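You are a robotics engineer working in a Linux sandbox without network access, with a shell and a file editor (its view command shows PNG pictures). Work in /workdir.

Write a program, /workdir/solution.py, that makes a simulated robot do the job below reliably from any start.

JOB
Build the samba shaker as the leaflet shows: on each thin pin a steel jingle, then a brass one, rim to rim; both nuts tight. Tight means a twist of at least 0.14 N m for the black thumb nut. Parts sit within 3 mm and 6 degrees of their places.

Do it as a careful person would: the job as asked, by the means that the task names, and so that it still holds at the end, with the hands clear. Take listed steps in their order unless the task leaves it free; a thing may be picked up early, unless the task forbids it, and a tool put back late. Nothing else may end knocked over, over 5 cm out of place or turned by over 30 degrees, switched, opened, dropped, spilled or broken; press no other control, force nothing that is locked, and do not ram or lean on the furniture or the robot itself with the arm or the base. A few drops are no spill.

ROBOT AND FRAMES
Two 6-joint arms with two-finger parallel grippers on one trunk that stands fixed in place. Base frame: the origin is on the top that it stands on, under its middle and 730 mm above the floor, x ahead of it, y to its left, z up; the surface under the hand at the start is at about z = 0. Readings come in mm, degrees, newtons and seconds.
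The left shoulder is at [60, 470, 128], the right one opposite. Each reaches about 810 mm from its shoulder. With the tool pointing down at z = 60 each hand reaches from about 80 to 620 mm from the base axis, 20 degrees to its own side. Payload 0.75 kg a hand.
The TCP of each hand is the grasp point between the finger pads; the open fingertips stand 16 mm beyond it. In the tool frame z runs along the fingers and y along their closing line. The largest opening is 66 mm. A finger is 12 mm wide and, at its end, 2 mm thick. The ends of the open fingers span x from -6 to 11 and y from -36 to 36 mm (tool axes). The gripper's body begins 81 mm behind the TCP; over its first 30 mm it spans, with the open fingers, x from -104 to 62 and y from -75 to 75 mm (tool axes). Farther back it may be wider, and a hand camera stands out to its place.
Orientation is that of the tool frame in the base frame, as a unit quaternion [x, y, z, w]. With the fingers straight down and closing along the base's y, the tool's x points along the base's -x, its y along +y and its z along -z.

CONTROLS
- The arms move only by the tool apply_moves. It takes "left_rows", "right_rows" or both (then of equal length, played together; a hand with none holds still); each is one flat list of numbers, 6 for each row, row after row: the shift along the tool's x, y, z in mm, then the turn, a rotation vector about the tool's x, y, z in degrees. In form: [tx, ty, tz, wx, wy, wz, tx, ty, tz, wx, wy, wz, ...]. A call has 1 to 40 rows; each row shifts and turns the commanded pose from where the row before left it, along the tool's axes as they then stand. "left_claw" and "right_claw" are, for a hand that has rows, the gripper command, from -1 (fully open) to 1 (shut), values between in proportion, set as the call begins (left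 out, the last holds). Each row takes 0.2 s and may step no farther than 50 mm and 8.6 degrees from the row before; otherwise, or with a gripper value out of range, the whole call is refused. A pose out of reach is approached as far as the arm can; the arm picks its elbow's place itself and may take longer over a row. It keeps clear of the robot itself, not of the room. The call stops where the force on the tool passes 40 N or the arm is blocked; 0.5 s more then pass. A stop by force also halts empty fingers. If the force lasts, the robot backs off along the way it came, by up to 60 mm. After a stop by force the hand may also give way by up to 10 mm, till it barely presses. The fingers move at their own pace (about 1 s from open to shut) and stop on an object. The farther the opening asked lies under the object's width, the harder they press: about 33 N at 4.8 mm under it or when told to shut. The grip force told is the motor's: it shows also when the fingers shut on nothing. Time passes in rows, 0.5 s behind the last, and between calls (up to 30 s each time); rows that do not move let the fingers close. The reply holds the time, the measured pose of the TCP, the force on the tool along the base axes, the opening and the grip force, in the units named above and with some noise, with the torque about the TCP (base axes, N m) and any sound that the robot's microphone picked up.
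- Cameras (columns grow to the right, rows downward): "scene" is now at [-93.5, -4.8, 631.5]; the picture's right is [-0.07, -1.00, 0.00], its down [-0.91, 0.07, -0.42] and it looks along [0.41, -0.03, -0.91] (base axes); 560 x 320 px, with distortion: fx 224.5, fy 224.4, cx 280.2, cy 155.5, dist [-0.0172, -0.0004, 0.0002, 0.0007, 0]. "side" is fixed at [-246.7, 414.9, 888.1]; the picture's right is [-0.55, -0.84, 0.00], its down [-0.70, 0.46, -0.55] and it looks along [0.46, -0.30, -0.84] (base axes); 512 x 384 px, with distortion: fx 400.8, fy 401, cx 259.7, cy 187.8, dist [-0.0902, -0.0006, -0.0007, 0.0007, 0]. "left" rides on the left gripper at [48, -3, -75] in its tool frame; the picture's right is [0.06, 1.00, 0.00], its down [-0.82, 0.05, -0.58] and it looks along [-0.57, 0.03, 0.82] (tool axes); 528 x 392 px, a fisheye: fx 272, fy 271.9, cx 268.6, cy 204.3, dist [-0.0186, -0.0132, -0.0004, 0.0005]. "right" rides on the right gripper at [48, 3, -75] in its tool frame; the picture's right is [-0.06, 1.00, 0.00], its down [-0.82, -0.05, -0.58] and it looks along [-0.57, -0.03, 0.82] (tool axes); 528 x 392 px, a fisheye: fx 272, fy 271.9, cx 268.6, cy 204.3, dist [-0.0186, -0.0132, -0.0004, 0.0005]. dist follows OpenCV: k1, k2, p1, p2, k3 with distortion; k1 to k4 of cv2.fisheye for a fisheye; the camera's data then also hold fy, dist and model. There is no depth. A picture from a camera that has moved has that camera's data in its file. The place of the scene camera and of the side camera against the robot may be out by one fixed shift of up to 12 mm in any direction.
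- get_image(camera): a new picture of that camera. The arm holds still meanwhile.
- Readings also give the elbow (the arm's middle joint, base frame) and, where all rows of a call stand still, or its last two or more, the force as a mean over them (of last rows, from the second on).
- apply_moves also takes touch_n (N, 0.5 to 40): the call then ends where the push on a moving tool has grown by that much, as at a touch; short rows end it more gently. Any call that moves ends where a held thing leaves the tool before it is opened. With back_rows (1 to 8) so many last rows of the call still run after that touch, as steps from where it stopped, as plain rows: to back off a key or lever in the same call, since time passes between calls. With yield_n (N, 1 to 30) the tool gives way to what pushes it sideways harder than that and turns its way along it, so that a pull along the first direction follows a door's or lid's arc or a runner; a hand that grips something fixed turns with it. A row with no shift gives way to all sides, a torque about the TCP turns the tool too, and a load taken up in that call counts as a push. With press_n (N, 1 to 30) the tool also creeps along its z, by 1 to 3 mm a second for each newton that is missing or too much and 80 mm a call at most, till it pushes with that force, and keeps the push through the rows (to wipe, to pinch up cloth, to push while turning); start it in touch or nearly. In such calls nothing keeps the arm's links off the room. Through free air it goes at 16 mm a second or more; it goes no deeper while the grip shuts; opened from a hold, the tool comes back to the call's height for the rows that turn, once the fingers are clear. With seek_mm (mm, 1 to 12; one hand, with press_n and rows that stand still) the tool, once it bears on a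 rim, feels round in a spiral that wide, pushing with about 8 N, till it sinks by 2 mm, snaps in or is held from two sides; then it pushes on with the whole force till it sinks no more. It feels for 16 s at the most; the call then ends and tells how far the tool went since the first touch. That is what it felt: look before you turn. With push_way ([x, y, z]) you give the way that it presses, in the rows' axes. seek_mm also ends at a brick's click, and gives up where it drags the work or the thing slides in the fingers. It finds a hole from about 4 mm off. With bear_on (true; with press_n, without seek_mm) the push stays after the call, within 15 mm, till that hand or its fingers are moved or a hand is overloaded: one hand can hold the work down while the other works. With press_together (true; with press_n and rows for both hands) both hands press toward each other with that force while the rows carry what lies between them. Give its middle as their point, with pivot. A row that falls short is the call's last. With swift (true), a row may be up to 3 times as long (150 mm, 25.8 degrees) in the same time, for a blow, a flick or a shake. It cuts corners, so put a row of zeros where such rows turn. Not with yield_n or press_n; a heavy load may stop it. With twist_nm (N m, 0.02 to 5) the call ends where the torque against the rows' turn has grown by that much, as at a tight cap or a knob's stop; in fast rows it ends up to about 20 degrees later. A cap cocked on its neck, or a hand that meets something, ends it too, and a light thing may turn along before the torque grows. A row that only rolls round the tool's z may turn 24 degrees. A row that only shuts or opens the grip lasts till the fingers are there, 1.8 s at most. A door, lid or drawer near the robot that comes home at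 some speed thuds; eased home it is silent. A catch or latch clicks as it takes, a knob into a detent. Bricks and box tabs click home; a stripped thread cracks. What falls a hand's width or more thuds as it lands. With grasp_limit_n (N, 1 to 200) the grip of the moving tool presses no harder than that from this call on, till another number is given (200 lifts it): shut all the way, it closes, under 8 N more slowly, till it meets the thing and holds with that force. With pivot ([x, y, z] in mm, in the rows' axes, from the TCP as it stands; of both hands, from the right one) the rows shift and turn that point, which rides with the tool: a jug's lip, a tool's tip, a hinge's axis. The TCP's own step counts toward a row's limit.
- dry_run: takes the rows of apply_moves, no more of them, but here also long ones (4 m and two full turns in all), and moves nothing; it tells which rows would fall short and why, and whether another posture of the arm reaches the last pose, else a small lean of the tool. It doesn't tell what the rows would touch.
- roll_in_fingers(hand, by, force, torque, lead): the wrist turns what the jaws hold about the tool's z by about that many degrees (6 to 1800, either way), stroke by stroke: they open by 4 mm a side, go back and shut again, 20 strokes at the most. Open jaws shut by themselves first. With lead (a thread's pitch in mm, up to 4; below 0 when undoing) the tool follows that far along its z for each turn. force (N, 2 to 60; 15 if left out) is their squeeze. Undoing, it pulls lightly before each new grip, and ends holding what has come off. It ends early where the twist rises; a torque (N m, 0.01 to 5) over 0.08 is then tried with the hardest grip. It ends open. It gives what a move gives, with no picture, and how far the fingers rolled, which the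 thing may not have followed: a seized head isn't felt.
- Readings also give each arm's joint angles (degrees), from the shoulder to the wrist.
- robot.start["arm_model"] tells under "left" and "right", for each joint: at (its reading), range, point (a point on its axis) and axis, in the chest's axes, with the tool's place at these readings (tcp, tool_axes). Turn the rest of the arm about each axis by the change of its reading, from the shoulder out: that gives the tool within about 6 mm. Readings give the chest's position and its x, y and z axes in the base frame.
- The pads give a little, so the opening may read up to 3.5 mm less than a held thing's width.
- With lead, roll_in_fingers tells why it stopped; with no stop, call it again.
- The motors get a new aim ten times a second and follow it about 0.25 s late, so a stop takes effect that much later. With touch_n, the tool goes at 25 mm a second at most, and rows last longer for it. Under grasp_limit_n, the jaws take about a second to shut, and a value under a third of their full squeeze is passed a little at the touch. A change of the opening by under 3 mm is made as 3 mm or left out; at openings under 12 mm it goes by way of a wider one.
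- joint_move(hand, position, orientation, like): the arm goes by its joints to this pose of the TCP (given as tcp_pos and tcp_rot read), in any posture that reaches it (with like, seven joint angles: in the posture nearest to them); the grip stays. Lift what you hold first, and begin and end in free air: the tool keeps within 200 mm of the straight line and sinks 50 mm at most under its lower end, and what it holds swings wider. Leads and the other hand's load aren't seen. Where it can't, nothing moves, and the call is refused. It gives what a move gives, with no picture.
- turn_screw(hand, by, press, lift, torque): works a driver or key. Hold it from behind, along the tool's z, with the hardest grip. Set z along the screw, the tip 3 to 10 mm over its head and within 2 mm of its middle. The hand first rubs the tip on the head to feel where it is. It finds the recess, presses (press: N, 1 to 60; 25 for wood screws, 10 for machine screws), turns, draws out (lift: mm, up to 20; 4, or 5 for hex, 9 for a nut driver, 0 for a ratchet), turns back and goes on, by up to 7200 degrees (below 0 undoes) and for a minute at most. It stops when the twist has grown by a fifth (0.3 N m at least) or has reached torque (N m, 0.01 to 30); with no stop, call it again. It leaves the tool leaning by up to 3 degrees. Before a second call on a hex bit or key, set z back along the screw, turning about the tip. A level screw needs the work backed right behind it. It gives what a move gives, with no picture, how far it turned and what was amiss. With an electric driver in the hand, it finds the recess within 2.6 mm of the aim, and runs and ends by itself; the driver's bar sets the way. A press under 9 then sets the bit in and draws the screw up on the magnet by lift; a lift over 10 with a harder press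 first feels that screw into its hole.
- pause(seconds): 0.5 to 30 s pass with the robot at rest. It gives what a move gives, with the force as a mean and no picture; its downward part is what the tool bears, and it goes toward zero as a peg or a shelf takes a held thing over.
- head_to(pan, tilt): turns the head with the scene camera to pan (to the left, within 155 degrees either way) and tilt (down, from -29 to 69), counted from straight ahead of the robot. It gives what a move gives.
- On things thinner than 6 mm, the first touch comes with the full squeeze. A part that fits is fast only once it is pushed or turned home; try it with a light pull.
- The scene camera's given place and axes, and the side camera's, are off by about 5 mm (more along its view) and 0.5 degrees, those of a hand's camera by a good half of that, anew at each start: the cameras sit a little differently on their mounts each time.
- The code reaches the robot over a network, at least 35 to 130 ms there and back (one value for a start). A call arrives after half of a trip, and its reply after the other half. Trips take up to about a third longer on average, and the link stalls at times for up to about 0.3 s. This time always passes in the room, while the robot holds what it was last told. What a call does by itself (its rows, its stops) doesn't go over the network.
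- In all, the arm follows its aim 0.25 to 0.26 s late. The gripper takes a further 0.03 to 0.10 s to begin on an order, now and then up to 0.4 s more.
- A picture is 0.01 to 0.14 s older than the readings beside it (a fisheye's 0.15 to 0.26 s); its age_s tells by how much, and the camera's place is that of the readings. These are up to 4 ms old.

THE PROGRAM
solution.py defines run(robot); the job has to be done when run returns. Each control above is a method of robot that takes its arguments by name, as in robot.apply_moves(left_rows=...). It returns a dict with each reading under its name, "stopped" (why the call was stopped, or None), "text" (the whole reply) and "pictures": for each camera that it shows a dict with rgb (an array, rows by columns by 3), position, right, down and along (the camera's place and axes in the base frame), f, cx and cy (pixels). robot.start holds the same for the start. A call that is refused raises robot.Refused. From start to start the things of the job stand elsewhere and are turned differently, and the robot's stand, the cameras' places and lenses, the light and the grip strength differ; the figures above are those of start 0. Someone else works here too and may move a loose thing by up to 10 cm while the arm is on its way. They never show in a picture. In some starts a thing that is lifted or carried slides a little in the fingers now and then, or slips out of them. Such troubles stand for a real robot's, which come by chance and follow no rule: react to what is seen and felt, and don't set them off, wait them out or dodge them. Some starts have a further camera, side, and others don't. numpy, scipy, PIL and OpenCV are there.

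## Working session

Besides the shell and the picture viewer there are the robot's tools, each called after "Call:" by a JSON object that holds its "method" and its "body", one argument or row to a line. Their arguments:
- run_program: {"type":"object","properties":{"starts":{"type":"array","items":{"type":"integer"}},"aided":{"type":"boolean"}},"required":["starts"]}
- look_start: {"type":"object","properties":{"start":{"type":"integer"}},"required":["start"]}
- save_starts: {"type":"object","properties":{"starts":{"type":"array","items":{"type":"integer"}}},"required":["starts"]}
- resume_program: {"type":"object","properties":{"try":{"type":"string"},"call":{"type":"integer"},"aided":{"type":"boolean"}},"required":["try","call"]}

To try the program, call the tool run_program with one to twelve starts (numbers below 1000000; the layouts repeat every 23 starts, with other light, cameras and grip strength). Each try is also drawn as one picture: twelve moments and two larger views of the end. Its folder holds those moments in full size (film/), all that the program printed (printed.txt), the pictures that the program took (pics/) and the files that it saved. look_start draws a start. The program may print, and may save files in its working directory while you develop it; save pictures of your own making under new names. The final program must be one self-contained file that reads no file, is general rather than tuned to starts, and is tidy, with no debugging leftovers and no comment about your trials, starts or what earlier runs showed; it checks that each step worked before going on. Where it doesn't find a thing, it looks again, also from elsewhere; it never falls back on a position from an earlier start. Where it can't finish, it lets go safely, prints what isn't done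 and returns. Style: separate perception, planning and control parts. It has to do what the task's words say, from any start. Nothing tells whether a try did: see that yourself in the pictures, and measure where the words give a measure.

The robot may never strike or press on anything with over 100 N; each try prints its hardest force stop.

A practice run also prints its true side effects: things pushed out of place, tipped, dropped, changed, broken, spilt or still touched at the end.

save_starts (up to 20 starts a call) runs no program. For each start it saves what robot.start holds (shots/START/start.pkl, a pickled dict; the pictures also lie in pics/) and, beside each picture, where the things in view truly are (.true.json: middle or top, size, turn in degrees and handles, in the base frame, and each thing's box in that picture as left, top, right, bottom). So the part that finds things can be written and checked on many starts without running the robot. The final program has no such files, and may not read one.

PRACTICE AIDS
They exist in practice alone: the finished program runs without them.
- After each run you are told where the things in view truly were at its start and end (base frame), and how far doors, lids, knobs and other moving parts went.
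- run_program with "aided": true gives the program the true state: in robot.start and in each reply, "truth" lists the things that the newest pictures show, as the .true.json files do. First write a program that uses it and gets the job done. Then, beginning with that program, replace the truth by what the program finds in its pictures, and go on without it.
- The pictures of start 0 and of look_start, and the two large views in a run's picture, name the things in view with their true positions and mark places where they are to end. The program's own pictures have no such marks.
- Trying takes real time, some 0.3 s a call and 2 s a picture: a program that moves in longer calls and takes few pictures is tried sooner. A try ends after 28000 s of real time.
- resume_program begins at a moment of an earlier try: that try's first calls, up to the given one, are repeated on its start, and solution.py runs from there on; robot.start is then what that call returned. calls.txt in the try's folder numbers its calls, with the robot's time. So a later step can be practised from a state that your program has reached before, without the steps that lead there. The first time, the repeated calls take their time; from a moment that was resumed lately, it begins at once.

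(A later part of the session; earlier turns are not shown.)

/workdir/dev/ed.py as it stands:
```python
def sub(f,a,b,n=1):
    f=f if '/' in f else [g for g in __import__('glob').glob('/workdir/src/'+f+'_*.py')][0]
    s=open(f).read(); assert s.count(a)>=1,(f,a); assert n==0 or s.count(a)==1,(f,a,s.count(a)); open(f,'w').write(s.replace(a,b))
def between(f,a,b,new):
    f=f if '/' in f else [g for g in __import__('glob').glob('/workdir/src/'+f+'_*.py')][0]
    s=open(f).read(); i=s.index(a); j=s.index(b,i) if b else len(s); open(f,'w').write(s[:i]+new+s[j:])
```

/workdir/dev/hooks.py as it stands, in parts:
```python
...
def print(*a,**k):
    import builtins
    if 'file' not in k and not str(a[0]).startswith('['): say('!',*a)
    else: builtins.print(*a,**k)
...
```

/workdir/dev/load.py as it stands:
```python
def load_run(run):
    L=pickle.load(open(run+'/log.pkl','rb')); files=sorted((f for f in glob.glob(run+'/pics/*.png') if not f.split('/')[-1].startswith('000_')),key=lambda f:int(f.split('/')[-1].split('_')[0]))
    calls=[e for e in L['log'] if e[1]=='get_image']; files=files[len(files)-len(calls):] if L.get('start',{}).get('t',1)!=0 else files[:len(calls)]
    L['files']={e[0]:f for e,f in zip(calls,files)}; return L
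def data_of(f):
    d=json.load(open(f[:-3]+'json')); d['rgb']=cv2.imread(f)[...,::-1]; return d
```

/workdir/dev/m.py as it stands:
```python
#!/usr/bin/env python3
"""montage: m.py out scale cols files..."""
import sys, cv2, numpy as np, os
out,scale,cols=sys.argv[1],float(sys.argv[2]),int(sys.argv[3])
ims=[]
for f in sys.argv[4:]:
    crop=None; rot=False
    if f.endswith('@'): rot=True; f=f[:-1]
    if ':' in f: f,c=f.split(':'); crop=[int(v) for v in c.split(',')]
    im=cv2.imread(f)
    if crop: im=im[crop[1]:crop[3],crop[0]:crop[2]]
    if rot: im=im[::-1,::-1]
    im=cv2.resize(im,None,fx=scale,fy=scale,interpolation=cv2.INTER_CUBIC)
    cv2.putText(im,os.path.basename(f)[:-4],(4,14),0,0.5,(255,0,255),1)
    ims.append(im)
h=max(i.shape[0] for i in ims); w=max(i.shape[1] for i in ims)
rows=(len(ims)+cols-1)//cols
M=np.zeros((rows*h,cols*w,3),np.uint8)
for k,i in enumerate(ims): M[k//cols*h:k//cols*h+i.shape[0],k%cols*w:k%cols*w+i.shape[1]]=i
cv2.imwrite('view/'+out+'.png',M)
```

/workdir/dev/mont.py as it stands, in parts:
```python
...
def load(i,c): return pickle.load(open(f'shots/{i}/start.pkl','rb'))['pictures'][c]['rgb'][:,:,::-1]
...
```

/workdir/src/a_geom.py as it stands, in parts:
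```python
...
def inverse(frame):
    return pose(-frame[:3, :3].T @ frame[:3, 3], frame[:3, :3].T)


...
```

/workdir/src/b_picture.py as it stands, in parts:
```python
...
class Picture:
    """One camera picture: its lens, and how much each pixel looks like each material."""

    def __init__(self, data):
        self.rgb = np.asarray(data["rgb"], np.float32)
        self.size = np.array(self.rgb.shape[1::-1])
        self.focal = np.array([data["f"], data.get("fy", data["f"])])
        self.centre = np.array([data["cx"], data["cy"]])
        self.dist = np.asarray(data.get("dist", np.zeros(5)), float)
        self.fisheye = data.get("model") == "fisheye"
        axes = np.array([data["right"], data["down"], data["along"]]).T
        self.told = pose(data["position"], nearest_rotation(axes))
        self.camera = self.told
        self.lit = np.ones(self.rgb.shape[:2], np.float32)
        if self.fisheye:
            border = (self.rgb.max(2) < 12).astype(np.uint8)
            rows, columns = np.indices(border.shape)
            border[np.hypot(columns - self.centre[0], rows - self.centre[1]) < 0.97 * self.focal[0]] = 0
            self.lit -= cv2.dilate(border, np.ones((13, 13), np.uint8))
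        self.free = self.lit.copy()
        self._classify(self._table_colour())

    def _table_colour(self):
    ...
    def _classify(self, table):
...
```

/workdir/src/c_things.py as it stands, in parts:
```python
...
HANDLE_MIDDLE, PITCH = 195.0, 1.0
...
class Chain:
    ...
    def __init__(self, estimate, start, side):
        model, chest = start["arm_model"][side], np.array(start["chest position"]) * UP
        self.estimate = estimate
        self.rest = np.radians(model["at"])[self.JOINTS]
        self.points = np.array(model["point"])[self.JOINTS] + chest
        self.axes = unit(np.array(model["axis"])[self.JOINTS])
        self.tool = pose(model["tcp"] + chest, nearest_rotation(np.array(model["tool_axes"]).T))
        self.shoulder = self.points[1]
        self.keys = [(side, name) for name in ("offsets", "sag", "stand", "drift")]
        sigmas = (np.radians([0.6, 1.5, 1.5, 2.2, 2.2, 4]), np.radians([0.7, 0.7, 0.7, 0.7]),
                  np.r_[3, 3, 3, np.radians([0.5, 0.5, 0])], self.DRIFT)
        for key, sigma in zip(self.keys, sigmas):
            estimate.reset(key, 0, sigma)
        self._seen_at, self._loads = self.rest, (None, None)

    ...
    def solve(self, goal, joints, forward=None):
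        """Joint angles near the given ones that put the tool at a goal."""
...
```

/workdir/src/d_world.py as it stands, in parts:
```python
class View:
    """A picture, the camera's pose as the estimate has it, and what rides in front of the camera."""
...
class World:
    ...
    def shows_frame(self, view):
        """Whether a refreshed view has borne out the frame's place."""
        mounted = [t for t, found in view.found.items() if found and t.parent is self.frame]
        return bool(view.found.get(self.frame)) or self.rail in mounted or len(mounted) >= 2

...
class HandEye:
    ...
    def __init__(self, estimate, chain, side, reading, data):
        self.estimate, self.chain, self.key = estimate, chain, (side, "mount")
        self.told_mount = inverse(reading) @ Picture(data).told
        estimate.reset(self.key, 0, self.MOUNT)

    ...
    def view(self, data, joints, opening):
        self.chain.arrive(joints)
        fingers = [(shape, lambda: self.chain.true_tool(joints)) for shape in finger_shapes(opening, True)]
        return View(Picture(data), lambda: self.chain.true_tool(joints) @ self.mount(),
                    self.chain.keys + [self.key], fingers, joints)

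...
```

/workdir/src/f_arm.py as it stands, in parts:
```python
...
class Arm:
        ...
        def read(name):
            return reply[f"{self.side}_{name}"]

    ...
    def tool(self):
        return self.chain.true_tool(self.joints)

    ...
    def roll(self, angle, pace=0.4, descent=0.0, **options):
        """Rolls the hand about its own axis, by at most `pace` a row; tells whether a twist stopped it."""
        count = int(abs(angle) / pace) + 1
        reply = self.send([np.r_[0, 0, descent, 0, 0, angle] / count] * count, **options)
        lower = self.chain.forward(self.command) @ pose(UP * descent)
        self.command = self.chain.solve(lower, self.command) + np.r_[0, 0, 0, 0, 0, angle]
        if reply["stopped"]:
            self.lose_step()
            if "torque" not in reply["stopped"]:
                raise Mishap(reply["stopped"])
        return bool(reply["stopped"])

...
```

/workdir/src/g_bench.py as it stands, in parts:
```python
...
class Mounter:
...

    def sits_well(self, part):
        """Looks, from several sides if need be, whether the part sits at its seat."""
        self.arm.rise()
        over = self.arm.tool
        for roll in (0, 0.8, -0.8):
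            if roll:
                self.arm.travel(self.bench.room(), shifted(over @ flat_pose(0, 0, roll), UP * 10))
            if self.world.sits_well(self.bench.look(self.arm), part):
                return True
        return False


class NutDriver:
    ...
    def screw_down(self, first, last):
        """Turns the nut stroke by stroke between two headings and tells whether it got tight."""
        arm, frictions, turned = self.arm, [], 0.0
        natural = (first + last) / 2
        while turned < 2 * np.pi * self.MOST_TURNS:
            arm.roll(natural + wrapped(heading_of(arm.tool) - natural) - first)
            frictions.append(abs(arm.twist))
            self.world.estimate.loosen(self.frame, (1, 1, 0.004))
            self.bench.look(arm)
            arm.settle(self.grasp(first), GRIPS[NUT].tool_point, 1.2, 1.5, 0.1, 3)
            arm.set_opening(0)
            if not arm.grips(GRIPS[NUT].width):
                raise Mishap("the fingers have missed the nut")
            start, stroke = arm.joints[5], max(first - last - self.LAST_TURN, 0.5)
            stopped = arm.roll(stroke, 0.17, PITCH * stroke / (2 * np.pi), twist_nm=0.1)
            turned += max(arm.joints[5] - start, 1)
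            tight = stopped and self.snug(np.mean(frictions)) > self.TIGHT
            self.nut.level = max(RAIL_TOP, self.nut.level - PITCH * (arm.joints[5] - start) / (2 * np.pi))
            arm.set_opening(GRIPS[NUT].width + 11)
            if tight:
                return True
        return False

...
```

View /workdir/view/m1.png

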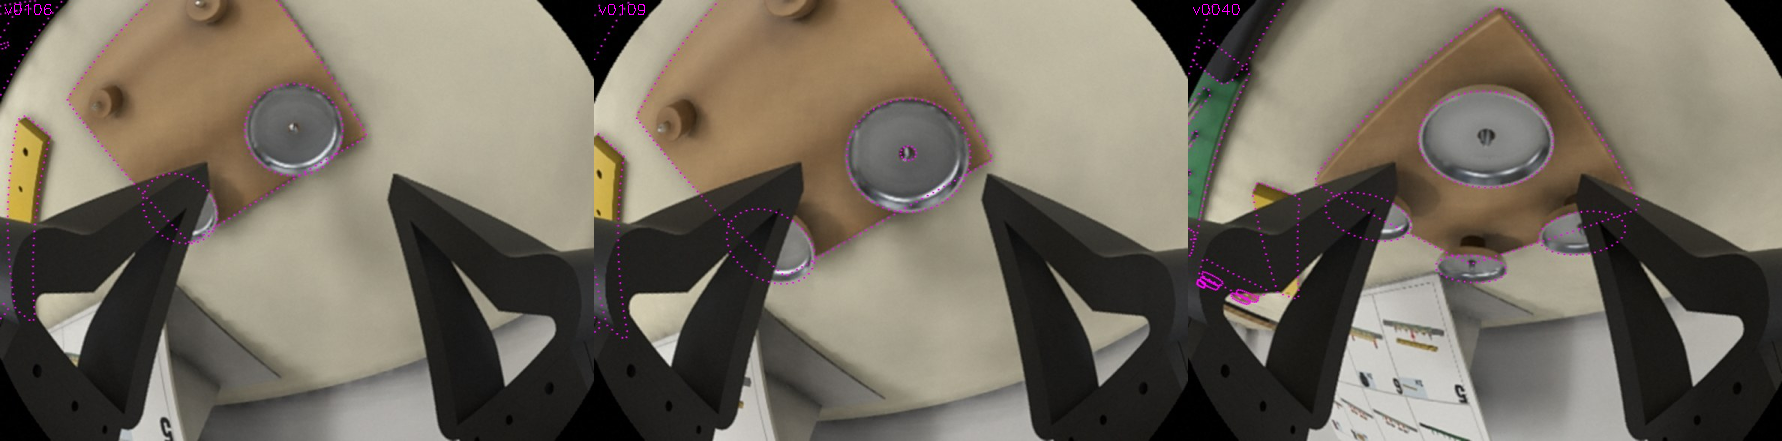

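```bash
cd /workdir && cat dev/P.py | head -20; cat > dev/tc.py <<'E'
import sys,pickle,glob,json,cv2,numpy as np
exec(open('src/a_geom.py').read()); exec(open('src/b_picture.py').read()); exec(open('dev/load.py').read())
for run in sys.argv[1:]:
    L=load_run(run); T={}
    for n,f in L['files'].items():
        p=Picture(data_of(f)); T.setdefault(f.split('_')[-1],[]).append((n,p._table_colour()))
    for c,v in T.items():
        a=np.array([x[1] for x in v]); ch=np.log(a[:,[0,2]]/a[:,[1]])
        print(run,c,len(v),'G pct',np.percentile(a[:,1],[0,5,50,95,100]).round(),'r',np.percentile(ch[:,0],[0,5,50,95,100]).round(3),'b',np.percentile(ch[:,1],[0,5,50,95,100]).round(3),[v[i][0] for i in np.where(abs(ch-np.median(ch,0)).max(1)>0.04)[0]])
E
python3 dev/tc.py runs/018_start1 runs/018_start2 runs/018_start3 runs/009_start0
```

```text
import sys,pickle,glob,json
for f in sorted(glob.glob('/workdir/src/[a-z]_*.py')): exec(compile(open(f).read(),f,'exec'))
np.set_printoptions(precision=2,suppress=True,linewidth=200)
runs/018_start1 scene.png 8 G pct [192. 192. 192. 196. 198.] r [0.054 0.055 0.056 0.059 0.061] b [-0.152 -0.152 -0.152 -0.152 -0.152] []
runs/018_start1 left.png 32 G pct [114. 127. 176. 199. 207.] r [0.021 0.024 0.034 0.198 0.198] b [-0.333 -0.329 -0.131 -0.118 -0.115] [109, 119, 129, 139, 149, 159, 169, 179]
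runs/018_start1 right.png 4 G pct [197. 201. 222. 225. 225.] r [0.052 0.052 0.055 0.059 0.059] b [-0.136 -0.135 -0.132 -0.124 -0.123] []
runs/018_start2 scene.png 11 G pct [229. 229. 230. 232. 233.] r [0.055 0.055 0.057 0.059 0.059] b [-0.197 -0.197 -0.196 -0.191 -0.191] []
runs/018_start2 left.png 64 G pct [179. 188. 206. 226. 232.] r [0.04  0.041 0.045 0.05  0.052] b [-0.157 -0.155 -0.145 -0.138 -0.136] []
runs/018_start2 right.png 78 G pct [174. 188. 207. 224. 243.] r [-0.005 -0.     0.     0.005  0.023] b [-0.122 -0.118 -0.11  -0.1   -0.092] []
runs/018_start3 scene.png 3 G pct [191. 191. 191. 196. 197.] r [0.02  0.021 0.026 0.026 0.026] b [-0.13  -0.129 -0.122 -0.122 -0.122] []
runs/018_start3 left.png 28 G pct [164. 168. 188. 201. 213.] r [0.036 0.037 0.043 0.049 0.055] b [-0.16  -0.159 -0.151 -0.146 -0.143] []
runs/018_start3 right.png 34 G pct [178. 183. 193. 213. 224.] r [0.051 0.052 0.055 0.061 0.061] b [-0.127 -0.126 -0.12  -0.113 -0.11 ] []
runs/009_start0 scene.png 4 G pct [193. 193. 193. 196. 196.] r [0.069 0.069 0.07  0.074 0.075] b [-0.178 -0.178 -0.175 -0.175 -0.175] []
runs/009_start0 left.png 100 G pct [171. 175. 197. 214. 234.] r [0.055 0.06  0.065 0.069 0.072] b [-0.204 -0.202 -0.196 -0.187 -0.18 ] []
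runs/009_start0 right.png 84 G pct [151. 160. 176. 195. 201.] r [0.033 0.036 0.043 0.05  0.053] b [-0.195 -0.192 -0.185 -0.171 -0.168] []
```

```bash
cd /workdir && python3 - <<'E'
exec(open('dev/ed.py').read())
sub('b','''    """One camera picture: its lens, and how much each pixel looks like each material."""

    def __init__(self, data):''','''    """One camera picture: its lens, and how much each pixel looks like each material.

    Colours are judged against the table's; `table` is that colour in a wider view of the same camera."""

    def __init__(self, data, table=None):''')
sub('b','''        self._classify(self._table_colour())
''','''        self.table = self._table_colour() if table is None else self._colour_like(table)
        self._classify(self.table)

    def _colour_like(self, table):
        colours = self.rgb[::4, ::4].reshape(-1, 3)
        ratios = np.log((colours + 1) / table)
        colours = colours[(np.ptp(ratios, axis=1) < 0.045) & (ratios[:, 1] > -0.6)]
        if len(colours) < 200:
            return table
        return np.median(colours[colours[:, 1] >= np.percentile(colours[:, 1], 35)], 0)
''')
sub('d','''        self.told_mount = inverse(reading) @ Picture(data).told
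''','''        first = Picture(data)
        self.told_mount, self.table = inverse(reading) @ first.told, first.table
''')
sub('d','return View(Picture(data), lambda','return View(Picture(data, self.table), lambda')
E
cat runs/018_start2/log.txt | cut -c1-170 | awk -F'[][]' '$2>=262 && $2<=305 || $2>=396 && $2<=425'
```

```text
[265]    look left z 105  rai 0.91 [ 0.9  1.  -0.5] | fra 0.89 [-0.6  0.5 -0.7]
[265]    measure spa 1.00 [ 0.2 -8.6  1. ]
[268]    look left z 73  rai 1.00 [0.5 0.6 0.3] | fra 0.83 [-0.7  0.2 -0.3]
[268]    measure spa!!! 0.31 [0.9 0.7 0.1]
[268] ! Trying again: the spacer is not where it was
[269]    opening 42.2 -> 42.2
[272]    overview missing []
[272] PLAN t=414 spacer at +0 mm along the frame cost 1.9 left tilt 0 from [107.9 337.7   0. ] head -70 -74 to [212.2 -50.5  12. ]
[275]    look left z 105  rai 0.95 [ 0.1  0.5 -0.6] | fra 0.88 [-0.9  0.8 -0.4]
[275]    measure spa 0.97 [ 0.  -7.   0.7]
[278]    look left z 73  rai 0.92 [0.5 0.5 0.4] | fra 0.85 [-0.4  0.1 -0.1]
[278]    measure spa!!! 0.30 [ 1.1 -0.2  0.3]
[278] ! Trying again: the spacer is not where it was
[279]    opening 42.2 -> 42.2
[282]    overview missing []
[282] PLAN t=434 spacer at +0 mm along the frame cost 1.9 left tilt 0 from [108.3 337.5   0. ] head -70 -74 to [212.4 -50.5  12. ]
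[285]    look left z 105  rai 0.93 [ 0.3  0.5 -0.2] | fra 0.88 [-0.7  0.6 -0.3]
[285]    measure spa 0.97 [-0.2 -7.1  1. ]
[288]    look left z 73  rai 1.00 [-0.2  0.2 -0.3] | fra 0.83 [-0.8  0.2 -0.2]
[288]    measure spa!!! 0.31 [0.8 0.5 0.1]
[288] ! Trying again: the spacer is not where it was
[289]    opening 42.2 -> 42.2
[292]    overview missing []
[292] PLAN t=454 spacer at +0 mm along the frame cost 1.9 left tilt 0 from [108.4 337.2   0. ] head -70 -74 to [212.4 -50.4  12. ]
[295]    look left z 106  rai 0.88 [-0.3  0.1 -0.3] | fra 0.84 [-0.9  0.5 -0.2]
[295]    measure spa 0.81 [-0.3 -3.8  0.3]
[298]    look left z 72  rai 1.00 [0.8 0.5 1.1] | fra 0.81 [-0.2 -0.   0.1]
[298]    measure spa 0.74 [-0.2  2.1 -0.5]
[299]    settle True 0 [ 0.4  0.2 -1. ] rot [-0.1  0.1  0.2]
[303]    settle True 3 [-0.1  0.3 -0.3] rot [ 0.2 -0.2  0.6]
[304]    opening 0 -> 14.4
[399]    settle True 5 [-0.7  0.3 -0.8] rot [ 0.1 -0.2 -0.3]
[400]    opening 0 -> 35.8
[403]    look right z 102 hold 0.90/0.90 [ 4.3  0.  16.2] tilt [-0.3 -0.1] peg 0.86  | fra 0.91 [-0.   0.1  0.1] | spa 0.90 [-1.1  0.4  0.6]
[406]    look right z 103 hold 0.81/0.81 [ 4.2  0.1 16.1] tilt [-0.3 -0.1] peg 0.71  | spa 0.94 [0.3 0.7 0. ] | spa!!! 0.80 [-0.2  0.6  0.2]
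[406] ! Trying again: the frame is not where it was
[408]    overview missing []
[411]    look right z 95 hold 0.82/0.82 [ 4.3  0.1 16.1] tilt [-0.3 -0. ] fra 1.00 [-0.1  0.9  0. ] | spa 0.88 [0.5 0.1 0. ] | spa!!! 0.76 [-0.2 -0.2 -0.2]
[416]    look right z 89 hold 0.89/0.89 [ 4.1  0.1 16.1] tilt [-0.3 -0. ] peg 0.91 
[418]    settle True 2 [ 0.2  0.2 -1.2] rot [-0.  -0.1 -0. ]
[419]    creep [-0.1  1.   8.2] rot [-0.2  0.1  0.1] F [-0.9 -4.7 10.3]
[420]    STOPPED apply_moves stopped in row 2 (right hand): it sank and bears again, or is held from two sides; the commanded pose is now the measured one
[420]    TEXT ["right joints allow a turn about the tool's z of: [190.0, -150.0]", 'the right tool went since the first touch: [-0.8, 2.7, -21.6]', 'stopped in row 2 (rig
[421]    opening 44 -> 43.8
[425]    look right z 103  peg 0.93  | rai 0.94 [-1.   3.9  0.5]
[425]    inspect 0.95 [-0.1 -0.   0.7 -0.4  0.2  0. ]
[425] PLAN t=661 thumb nut at -135 mm along the frame cost 1.4 right tilt 0 from [ 218.8 -463.8    0. ] head 2 63 to [ 211.1 -176.7   57.4]
```

```bash
cd /workdir && R=runs/018_start2; python3 dev/m.py m1 0.75 3 $R/v0265.jpg $R/v0268.jpg $R/v0298.jpg $R/v0406.jpg $R/v0411.jpg $R/v0416.jpg
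```

```text
(no output)
```

View /workdir/view/m1.png

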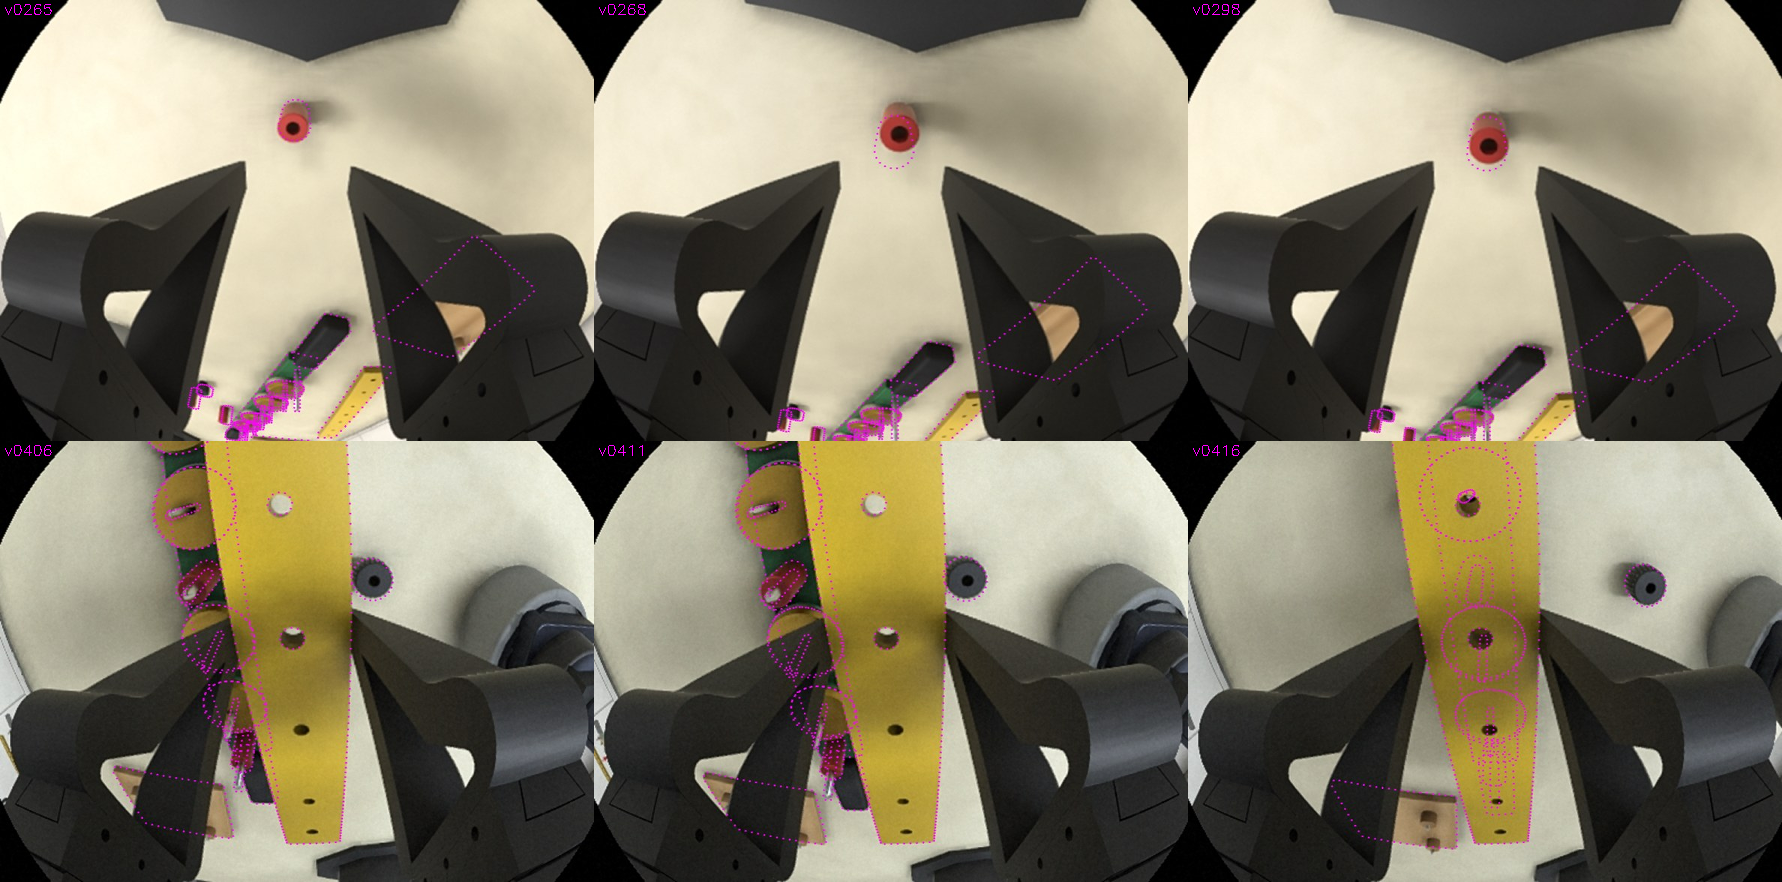

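```bash
cd /workdir && cat runs/018_start2/log.txt | cut -c1-150 | awk -F'[][]' '$2>=305 && $2<=308 || $2>=440 && $2<=470 || $2>=526 && $2<=725' | grep -v "opening 33"
```

```text
[307]    look left z 115 hold 1.00/1.00 [ 3.8  0.  30.2] tilt [0.7 0.1] fra 0.85 [-0.6  0.2 -0.4]
[442]    look right z 104 hold 0.79/0.74 [-0.4  0.  24.4] tilt [ 0.5 -0.2] peg 1.00  | fra 0.99 [ 0.9  0.5 -0.4] | rai 0.76 [-0.6  0.8  0.2]
[446]    look right z 96 hold 0.79/0.82 [-0.5 -0.  24.6] tilt [ 0.4 -0.2] peg 0.89  | peg 1.00  | fra 0.96 [ 0.5  0.2 -0.4] | rai 0.92 [-0.  -0.1  0.6
[448]    settle True 2 [0.2 0.3 0.6] rot [-0.1 -0.3  0.5]
[449]    creep [-0.4 -0.2  0.5] rot [-1.4  0.4 -0.4] F [-0.3  0.1  1.8]
[450]    opening 30 -> 29.8
[453]    look right z 104  peg 0.98  | peg 0.97  | fra 0.96 [ 0.2  0.2 -0.3] | rai 0.92 [-0.3  0.   0.5]
[453]    inspect 0.76 [ 0.9 -0.3 -1.3 -2.  -6.1 -0. ]
[457]    look left z 98  peg 0.97  | peg 0.95  | fra 0.66 [-0.5 -0.5  0.1] | rai 0.97 [-0.1  0.5  0.3]
[460]    look left z 51  peg 0.99  | fra 0.64 [-0.3 -0.4  0.2] | rai 0.97 [0.4 0.8 0.6] | spa 1.00 [ 0.1 -0.8  0.4]
[463]    settle True 2 [-0.3 -0.   0.8] rot [-0.1  0.2 -0. ]
[464]    opening 0 -> 27.5
[467]    look right z 100  fra 0.95 [ 0.2 -0.3 -0.4] | rai 0.75 [-0.3 -0.1 -0. ]
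[467]    inspect 0.83 [ 0.3 -0.6 -1.4 -2.4 -0.1 -0. ]
[469]    roll -211 False at -150 M -0.04 F [0.6 1.1 0.6]
[526]    roll -273 False at -147 M -0.04 F [ 0.5 -0.8 -1. ]
[528]    look right z 77  peg 1.00  | fra 0.75 [-0.8 -0.3  0. ] | rai 0.60 [0.7 0.2 0.2]
[528]    settle True 0 [0.7 0.5 0.4] rot [-1.3 -0.6 -0.9]
[529]    opening 0 -> 20.5
[530]    roll 273 True at -140 M -0.22 F [0.  0.6 2.4]
[531]    roll 3 False at -139 M 0.24 F [ 0.9 -0.4  0.8]
[532]    roll 3 False at -136 M 0.24 F [ 1.  -0.6 -0.6]
[533]    roll 3 False at -132 M 0.27 F [ 0.7 -0.7  0.6]
[534]    roll 3 False at -130 M 0.29 F [1.  0.5 1.4]
[535]    roll 3 False at -127 M 0.37 F [ 0.3 -2.1 -0.5]
[535] ! snug 0.28 friction 0.05 level 52.0
[539]    opening 48 -> 47.7
[543]    look right z 98  fra 0.96 [ 0.9 -0.3 -0.5] | rai 0.71 [-1.1 -0.3 -0.1]
[543]    inspect 0.80 [ 0.7 -1.7 -2.1 -3.3 -1.4 -0. ]
[543] PLAN t=887 thumb nut at +135 mm along the frame cost 2.3 left tilt 0 from [119.5 -36.1   0. ] head -83 -69 to [208.3  90.9  57.4]
[547]    look left z 102  fra 0.95 [ 0.1 -0.  -0. ] | rai 0.66 [-0.8  0.   0. ]
[547]    measure thu 0.97 [-0.6 -1.3  0. ]
[550]    look left z 58  fra 0.96 [0.6 0.1 0.1] | rai 0.60 [-0.7  0.2  0.1]
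[550]    measure thu 0.81 [ 0.  -0.5 -0.1]
[556]    settle True 5 [-0.5 -0.4 -0.8] rot [-0.5  0.3  0.1]
[562]    settle True 5 [-0.  -0.6 -1. ] rot [ 0.3 -0.3  0.2]
[563]    opening 0 -> 20.5
[566]    look left z 107 hold 0.92/0.95 [ 1.1 -0.1 24.2] tilt [0.4 0.3] fra 0.95 [ 0.2 -0.1  0.2] | rai!!! 0.61 [-0.5 -0.1  0.2]
[569]    look left z 111 hold 0.74/0.78 [ 1.  -0.1 24.4] tilt [0.4 0.3] fra 0.96 [ 1.1  0.9 -0.1] | rai 0.81 [-1.  -0.2  0.1]
[573]    look left z 98 hold 0.79/0.79 [ 0.9 -0.1 24.6] tilt [0.4 0.3] peg 0.95  | peg 0.89  | fra!!! 0.45 [ 0.5  0.5 -0.1] | rai 0.97 [-0.5  0.4  0.4
[574]    settle True 1 [-0.3 -0.2 -0.2] rot [ 0.2  0.2 -0.5]
[575]    creep [-0.3  1.5 -0.5] rot [ 1.8  0.7 -0. ] F [-1.2  3.7  3.9]
[576]    opening 30 -> 30.7
[579]    look left z 103  peg 1.00  | peg 0.94  | fra!!! 0.40 [-0.   1.2  0. ] | rai 0.95 [-0.9  0.7  0.3]
[579]    inspect 0.84 [-2.  -1.  -1.5 -2.   9.6  0. ]
[583]    look right z 101  peg 0.94  | peg 1.00  | fra 0.74 [ 0.3  1.1 -0.2] | rai 0.98 [-0.5 -0.7  0.2]
[586]    look right z 49  peg 1.00  | fra 0.74 [0.1 0.5 0. ] | rai 0.94 [-0.7 -1.1  0.3] | spa 0.95 [0.7 0.5 0.3]
[588]    settle True 1 [-0.5  0.1 -1. ] rot [-0.2  0.   0. ]
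[589]    opening 0 -> 27.5
[592]    look left z 106  fra 0.99 [ 1.   0.5 -0.3] | rai 0.86 [-1.1 -0.5  0.3]
[592]    inspect 0.84 [-0.2 -1.6 -0.9 -5.1  0.8 -0. ]
[594]    roll -80 False at 145 M -0.06 F [ 1.1 -0.4  0.8]
[596]    look left z 80  fra 0.98 [-0.1 -0.  -0. ] | rai 0.95 [-1.  -0.6  0.7]
[599]    settle False 3 [ 1.9  1.4 -2.2] rot [ 0.2 -0.8 26.6]
[600]    opening 0 -> 20.5
[601]    roll 273 False at -100 M 0.1 F [-1.   2.4 -0.3]
[603]    roll -246 False at 144 M -0.04 F [ 0.  -0.1 -0.2]
[605]    look left z 81  fra 0.98 [ 0.6 -0.1 -0.1] | rai 0.95 [ 0.  -0.5  0.6]
[608]    settle False 3 [-0.2 -1.4 -1.1] rot [  0.1  -0.7 -21.9]
[609]    opening 0 -> 20.8
[610]    roll 273 False at -149 M 0.08 F [ 0.  -0.2 -0.4]
[612]    roll -294 False at 144 M -0.07 F [ 0.9 -0.7 -0.9]
[614]    look left z 84  fra 0.96 [ 0.4 -0.5 -0.1] | rai 0.96 [ 0.2 -0.5  0.3]
[617]    settle False 3 [-0.2 -0.3 -0.1] rot [ 0.2  0.5 15. ]
[618]    opening 0 -> 20.8
[619]    roll 273 False at -113 M 0.06 F [-1.2  1.   1.2]
[621]    roll -258 False at 144 M -0.07 F [-1.1  2.  -0.7]
[623]    look left z 82  fra 0.91 [ 0.3  0.2 -0.1] | rai 0.95 [-0.1 -0.3  0.4]
[626]    settle False 3 [-0.8 -0.8  0.8] rot [ -0.1   0.8 -10.4]
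[627]    opening 0 -> 20.5
[628]    roll 273 False at -138 M 0.06 F [ 2.2 -3.4 -0.2]
[630]    roll -284 False at 144 M -0.05 F [ 0.2 -0.7 -1.1]
[632]    look left z 86  fra 0.91 [-1.4  0.6 -0. ] | rai 0.97 [-0.5 -0.2  0.4]
[632]    settle True 0 [ 0.7 -0.1  0.7] rot [ 0.2  0.7 -0.2]
[633]    opening 0 -> 20.8
[634]    roll 273 False at -128 M 0.12 F [ 0.1 -0.9 -0.6]
[636]    roll -273 False at 143 M -0.05 F [ 0.9  0.1 -1.3]
[638]    look left z 86  fra 0.93 [ 0.2  0.3 -0.1] | rai 0.97 [-0.1 -0.   0.2]
[638]    settle True 0 [ 0.  -0.6  0.5] rot [-0.   0.8 -0.6]
[639]    opening 0 -> 20.8
[640]    roll 273 False at -128 M 0.06 F [-0.2 -0.1  0.3]
[642]    roll -273 False at 144 M -0.07 F [-0.1 -0.4 -0.5]
[644]    look left z 87  peg 0.77  | fra 0.93 [-0.8  0.7 -0.1] | rai 0.97 [-0.2 -0.4  0.3]
[647]    settle False 3 [ 0.7 -0.8  1.4] rot [0.5 0.3 6. ]
[648]    opening 0 -> 0.0
[648] ! Trying again: the fingers have missed the nut
[649]    opening 35.5 -> 35.5
[651]    opening 32 -> 32.0
[656]    overview missing []
[659]    look right z 101  peg 0.98  | peg 1.00  | fra 0.72 [-0.8  0.7 -0.1] | rai 0.96 [-0.8 -0.7  0.1]
[662]    look right z 50  peg 0.97  | fra 0.74 [ 0.2  0.3 -0.1] | rai 0.94 [-0.5 -1.1  0.1] | spa 0.95 [0.3 0.1 0. ]
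[664]    settle True 1 [-0.8  0.1 -1. ] rot [-0.2  0.5  0.5]
[665]    opening 0 -> 27.5
[668]    look left z 90  peg 1.00  | fra 0.94 [-0.   0.9  0. ] | rai!!! 0.63 [-1.1  0.4  0.2]
[668]    inspect 0.58 [-2.   4.6 -3.6 -1.  -1.2 -0.1]
[670]    roll -65 False at 144 M -0.02 F [ 1.5 -3.  -0.5]
[672]    look left z 85  peg 0.80  | fra 0.96 [-0.6  0.3 -0.1] | rai 0.95 [-0.8 -0.7  0.7]
[675]    settle False 3 [-0.1  3.9 -0.8] rot [ 0.1 -0.1 27.3]
[676]    opening 0 -> 20.8
[677]    roll 273 False at -97 M 0.06 F [ 1.  -7.1  0.3]
[679]    roll -242 False at 144 M -0.03 F [ 2.4 -5.7 -0.2]
[681]    look left z 85  peg 0.78  | fra 0.90 [0.6 2.5 0.1] | rai 0.98 [-0.6  0.1  0.3]
[684]    settle False 3 [-1.4  4.5  0.3] rot [  0.   -0.6 -26.4]
[685]    opening 0 -> 0.0
[685] ! Trying again: the fingers have missed the nut
[686]    opening 35.5 -> 35.5
[688]    opening 32 -> 32.0
[692]    overview missing []
[695]    look right z 101  peg 0.96  | peg 1.00  | fra 0.74 [-0.4  0.7 -0.1] | rai 0.95 [-0.7 -0.6  0.2]
[698]    look right z 50  peg 0.96  | fra 0.73 [0.2 0.1 0.1] | rai 0.94 [-0.3 -1.1  0.4] | spa 1.00 [0.1 0.2 0.3]
[701]    settle True 2 [0.4 0.6 1.1] rot [0.1 0.2 0.5]
[702]    opening 0 -> 27.5
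[705]    look left z 279  
[705] ! Trying again: the nut is not seen on its stud
[706]    opening 35.5 -> 35.5
[708]    opening 48.0 -> 48.0
[711]    overview missing []
[714]    look right z 101  peg 0.97  | peg 1.00  | fra 0.75 [-0.4  0.8 -0.2] | rai 0.96 [-0.6 -0.6  0.1]
[717]    look right z 50  peg 0.97  | fra 0.73 [0.2 0.1 0. ] | rai 0.94 [-0.4 -1.   0.4] | spa 1.00 [0.2 0.2 0.2]
[718]    settle True 0 [0.4 0.1 2. ] rot [-0.  -0.1  0.3]
[719]    opening 0 -> 27.5
[722]    look left z 275  
[722] ! Trying again: the nut is not seen on its stud
[723]    opening 35.5 -> 35.5
[725]    opening 48.0 -> 48.0
```

```bash
cd /workdir && python3 - <<'E'
exec(open('dev/ed.py').read())
sub('c','''        self.shoulder = self.points[1]
''','''        self.shoulder, self.roll = self.points[1], np.eye(6)[5] * np.sign(self.axes[5] @ self.tool[:3, 2])
''')
sub('f',"self.chain.solve(lower, self.command) + np.r_[0, 0, 0, 0, 0, angle]","self.chain.solve(lower, self.command) + angle * self.chain.roll")
sub('g','''            start, stroke = arm.joints[5], max(first - last - self.LAST_TURN, 0.5)
            stopped = arm.roll(stroke, 0.17, PITCH * stroke / (2 * np.pi), twist_nm=0.1)
            turned += max(arm.joints[5] - start, 1)
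''','''            start, stroke = arm.joints, max(first - last - self.LAST_TURN, 0.5)
            stopped = arm.roll(stroke, 0.17, PITCH * stroke / (2 * np.pi), twist_nm=0.1)
            stroke = (arm.joints - start) @ arm.chain.roll
            turned += max(stroke, 1)
''')
sub('g','PITCH * (arm.joints[5] - start) / (2 * np.pi))','PITCH * stroke / (2 * np.pi))')
between('d','''        mounted = [t for t, found''','''    def sits_well''','''        return any(found and self.frame in (thing, thing.parent) for thing, found in view.found.items())

''')
E
cat runs/018_start3/log.txt | cut -c1-170 | awk -F'[][]' '$2>=240' | grep -v "opening 33"
```

```text
[243]    settle True 3 [-0.2  0.  -1.7] rot [0.2 0.2 0.3]
[252]    settle False 8 [1.2 0.  0.1] rot [ 0.1 -0.3 -0.7]
[253]    opening 0 -> 45.3
[256]    look right z 104 hold 0.84/0.86 [ 4.9  0.1 13.5] tilt [0.6 0.4] peg 0.89  | fra!!! 0.40 [0.4 1.  0.2]
[259]    look right z 98 hold 0.94/0.96 [ 5.3  0.  13. ] tilt [1.1 0.5] fra 0.95 [-0.8  0.   0.1]
[263]    look right z 65 hold 0.90/0.90 [ 5.3 -0.1 12.9] tilt [1.4 0.5] peg 0.88  | rai 0.87 [-0.7 -0.2  0.5] | fra 1.00 [-0.1  0.2 -0.1]
[267]    settle True 4 [-0.5 -0.2 -0.9] rot [-0.2 -0.1  0.3]
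[268]    creep [ 1.6  3.  10.1] rot [ 0.7 -0.4 -0.1] F [-0.9 -1.6  5.2]
[269]    STOPPED apply_moves stopped in row 2 (right hand): it sank and bears again, or is held from two sides; the commanded pose is now the measured one
[269]    TEXT ["right joints allow a turn about the tool's z of: [150.0, -190.0]", 'the right tool went since the first touch: [0.7, 3.6, -5.5]', 'stopped in row 2 (right
[270]    STOPPED apply_moves stopped in row 2 (right hand): it sank and bears again, or is held from two sides; the commanded pose is now the measured one
[270]    TEXT ["right joints allow a turn about the tool's z of: [150.0, -190.0]", 'the right tool went since the first touch: [-0.9, -1.5, -5.8]', 'stopped in row 2 (rig
[275]    look right z 83 hold 0.03/0.26 [ 5.3 -0.1 12.9] tilt [1.4 0.5] fra 0.90 [-1.3 -4.4  0.1]
[280]    look right z 74 hold 0.05/0.24 [ 5.3 -0.1 12.9] tilt [1.4 0.5] peg 0.89  | rai 0.85 [-0.2 -0.3  0.1] | fra 0.98 [0.1 0.2 0. ]
[286]    settle True 6 [-0.4 -0.3 -0.9] rot [-0.4 -0.  -0.2]
[287]    creep [-0.  2.  7.] rot [-0.2 -0.1  0.3] F [1.1 0.4 0.5]
[288]    STOPPED apply_moves stopped in row 2 (right hand): it sank and bears again, or is held from two sides; the commanded pose is now the measured one
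[288]    TEXT ["right joints allow a turn about the tool's z of: [150.0, -190.0]", 'the right tool went since the first touch: [0.5, 0.0, -7.1]', 'stopped in row 2 (right
[289]    TEXT ["right joints allow a turn about the tool's z of: [150.0, -190.0]", 'the right tool went since the first touch: [-0.1, -2.7, -1.3]']
[289] ! Trying again: the brass jingle at +40 mm along the frame doesn't go on
[294]    overview missing []
[297]    look right z 89 hold 0.04/0.13 [ 5.3 -0.1 12.9] tilt [1.4 0.5] fra 0.98 [-0.5 -0.1  0.1]
[302]    look right z 69 hold 0.03/0.17 [ 5.3 -0.1 12.9] tilt [1.4 0.5] peg 0.90  | rai 0.83 [ 0.  -0.1 -0. ] | fra 0.97 [ 0.2  0.1 -0.1]
[305]    settle True 3 [-0.2 -0.6 -0.3] rot [-0.2  0.3  0.5]
[306]    creep [1.5 1.8 4.9] rot [-0.   0.3 -0.7] F [ 0.1 -1.4  2.1]
[307]    TEXT ["right joints allow a turn about the tool's z of: [150.0, -190.0]", 'the right tool went since the first touch: [3.0, -5.1, -5.6]']
[308]    TEXT ["right joints allow a turn about the tool's z of: [150.0, -190.0]", 'the right tool went since the first touch: [1.8, 2.6, -0.7]']
[313]    look right z 84 hold 0.00/0.00 [ 5.3 -0.1 12.9] tilt [1.4 0.5] fra 0.87 [ 3.8 -3.7  0.1]
[318]    look right z 72 hold 0.00/0.00 [ 5.3 -0.1 12.9] tilt [1.4 0.5] peg 0.90  | rai 0.80 [-0.3  0.2  0.4] | fra 0.98 [ 0.4  0.1 -0. ]
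[326]    settle False 8 [-0.3  2.9  2.2] rot [ 0.8 -0.6  0.7]
[327]    creep [ 0.3 -1.2  6.6] rot [-0.7  0.2 -0.3] F [-3.7 -5.9  3.2]
[328]    TEXT ["right joints allow a turn about the tool's z of: [150.0, -190.0]", 'the right tool went since the first touch: [1.6, -4.4, -0.2]']
[328] ! Trying again: the brass jingle at +40 mm along the frame doesn't go on
[333]    overview missing []
[336]    look right z 90 hold 0.00/0.00 [ 5.3 -0.1 12.9] tilt [1.4 0.5] fra 0.98 [-0.5  0.3  0.1]
[341]    look right z 72 hold 0.00/0.03 [ 5.3 -0.1 12.9] tilt [1.4 0.5] peg 0.91  | rai 0.84 [-0.1  0.   0.1] | fra 0.98 [0.1 0.3 0.1]
[342]    settle True 1 [-0.2  0.1 -0.3] rot [-0.3  0.4  0.3]
[343]    creep [ 0.1 -0.1  6.5] rot [-0.5  0.7 -0.1] F [-1.8 -3.   9. ]
[344]    TEXT ["right joints allow a turn about the tool's z of: [150.0, -190.0]", 'the right tool went since the first touch: [1.9, 2.4, -0.2]']
[349]    look right z 85 hold 0.00/0.00 [ 5.3 -0.1 12.9] tilt [1.4 0.5] fra 0.91 [ 2.5  3.3 -0. ]
[354]    look right z 72 hold 0.00/0.02 [ 5.3 -0.1 12.9] tilt [1.4 0.5] peg 0.95  | rai 0.83 [ 0.2 -0.2 -0.1] | fra 0.98 [-0.1  0.1  0.1]
[357]    settle True 3 [-0.1  0.2 -1.7] rot [-0.5  0.1 -0.1]
[358]    creep [ 1.2 -0.2  5.8] rot [-0.8 -0.1  0.3] F [-1.3 -2.6  1.9]
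[359]    TEXT ["right joints allow a turn about the tool's z of: [160.0, -190.0]", 'the right tool went since the first touch: [-0.1, -2.6, -3.3]']
[360]    TEXT ["right joints allow a turn about the tool's z of: [150.0, -190.0]", 'the right tool went since the first touch: [1.2, 0.2, -2.7]']
[361]    opening 54 -> 53.9
[365]    look right z 94  peg 0.91  | peg 0.94  | rai 0.78 [-0.3 -0.3  0.2] | fra 0.91 [-1.5 -5.1  0.2]
[365]    inspect 0.10 None
[369]    look right z 101  peg 0.81  | fra 0.95 [-0.7  0.1  0.3]
[369]    inspect 0.04 None
[372]    look right z 99  peg 0.93  | rai 0.67 [-0.4 -0.5  1.6] | fra 0.81 [ 0.8 -0.1 -0.1]
[372]    inspect 0.06 None
[372] END robot t 657 real 1069 cpu 30
```

```bash
cd /workdir && R=runs/018_start3; C=130,40,660,420; python3 dev/m.py m1 0.9 4 $R/v0256.jpg:$C $R/v0259.jpg:$C $R/v0263.jpg:$C $R/v0275.jpg:$C $R/v0280.jpg:$C $R/v0313.jpg:$C $R/v0365.jpg:$C $R/v0369.jpg:$C; cat > dev/tr.py <<'E'
"""tr.py run a b word: truth of things over calls"""
import sys,pickle
L=pickle.load(open(sys.argv[1]+'/log.pkl','rb'))
for n,name,kw,r in L['log']:
    if name=='get_image' and int(sys.argv[2])<=n<=int(sys.argv[3]):
        t=r['truth']; t=t['things'] if isinstance(t,dict) else t
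        print(n,kw['camera'],' | '.join('%s %s y%d t%d'%(x['name'].split()[-2][:3]+x['name'].split()[-1][:3],[int(v) for v in x['centre']],x['yaw'],x['tilt']) for x in t if any(w in x['name'] for w in sys.argv[4:])))
E
python3 dev/tr.py $R 256 372 brass frame | cut -c1-220
```

```text
256 right shafra [273, -7, 32] y-89 t0 | brajin [273, -48, 23] y-88 t0 | brajin [404, -175, 23] y-88 t0 | brajin [274, -102, 23] y-83 t0 | brajin [408, -253, 93] y-88 t0
259 right shafra [273, -7, 32] y-89 t0 | brajin [273, -48, 23] y-88 t0 | brajin [404, -175, 23] y-88 t0 | brajin [274, -102, 23] y-83 t0 | brajin [267, 38, 87] y-116 t1
263 right shafra [273, -7, 32] y-89 t0 | brajin [273, -48, 23] y-88 t0 | brajin [404, -175, 23] y-88 t0 | brajin [274, -102, 23] y-83 t0 | brajin [271, 33, 55] y-67 t2
275 right shafra [271, -12, 32] y-89 t0 | brajin [272, -53, 23] y-88 t0 | brajin [404, -175, 23] y-88 t0 | brajin [273, -107, 23] y-83 t0 | brajin [271, 33, 74] y-107 t49
280 right shafra [271, -12, 32] y-89 t0 | brajin [272, -53, 23] y-88 t0 | brajin [404, -175, 23] y-88 t0 | brajin [273, -107, 23] y-83 t0 | brajin [271, 29, 64] y-57 t48
294 scene shafra [268, -18, 32] y-89 t0 | brajin [269, -58, 23] y-87 t0 | brajin [404, -175, 23] y-88 t0 | brajin [271, -112, 23] y-83 t0 | brajin [240, -596, 255] y-142 t50
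297 right shafra [268, -18, 32] y-89 t0 | brajin [269, -58, 23] y-87 t0 | brajin [404, -175, 23] y-88 t0 | brajin [271, -112, 23] y-83 t0 | brajin [262, 26, 80] y-105 t53
302 right shafra [268, -18, 32] y-89 t0 | brajin [269, -58, 23] y-87 t0 | brajin [404, -175, 23] y-88 t0 | brajin [271, -112, 23] y-83 t0 | brajin [266, 23, 60] y-55 t51
313 right shafra [272, -22, 32] y-89 t0 | brajin [273, -61, 23] y-87 t0 | brajin [404, -175, 23] y-88 t0 | brajin [274, -116, 23] y-83 t0 | brajin [264, 24, 75] y-99 t63
318 right shafra [272, -22, 32] y-89 t0 | brajin [273, -61, 23] y-87 t0 | brajin [404, -175, 23] y-88 t0 | brajin [274, -116, 23] y-83 t0 | brajin [272, 20, 64] y-50 t62
333 scene shafra [274, -26, 32] y-89 t0 | brajin [275, -65, 23] y-87 t0 | brajin [404, -175, 23] y-88 t0 | brajin [276, -120, 23] y-83 t0 | brajin [241, -597, 251] y-137 t60
336 right shafra [274, -26, 32] y-89 t0 | brajin [275, -65, 23] y-87 t0 | brajin [404, -175, 23] y-88 t0 | brajin [276, -120, 23] y-83 t0 | brajin [267, 18, 81] y-99 t63
341 right shafra [274, -26, 32] y-89 t0 | brajin [275, -65, 23] y-87 t0 | brajin [404, -175, 23] y-88 t0 | brajin [276, -120, 23] y-83 t0 | brajin [274, 16, 64] y-50 t62
349 right shafra [277, -23, 32] y-89 t0 | brajin [278, -62, 23] y-88 t0 | brajin [405, -175, 23] y-89 t0 | brajin [278, -117, 23] y-83 t0 | brajin [271, 16, 77] y-100 t62
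354 right shafra [277, -23, 32] y-89 t0 | brajin [278, -62, 23] y-88 t0 | brajin [405, -175, 23] y-89 t0 | brajin [278, -117, 23] y-83 t0 | brajin [277, 20, 63] y-51 t60
365 right shafra [276, -28, 32] y-89 t0 | brajin [276, -66, 23] y-87 t0 | brajin [406, -175, 23] y-89 t0 | brajin [278, -121, 23] y-83 t0 | brajin [280, 17, 36] y-47 t63
369 right shafra [276, -28, 32] y-89 t0 | brajin [276, -66, 23] y-87 t0 | brajin [406, -175, 23] y-89 t0 | brajin [278, -121, 23] y-83 t0 | brajin [280, 17, 36] y-47 t63
372 right shafra [276, -28, 32] y-89 t0 | brajin [276, -66, 23] y-87 t0 | brajin [406, -175, 23] y-89 t0 | brajin [278, -121, 23] y-83 t0 | brajin [280, 17, 36] y-47 t63
```

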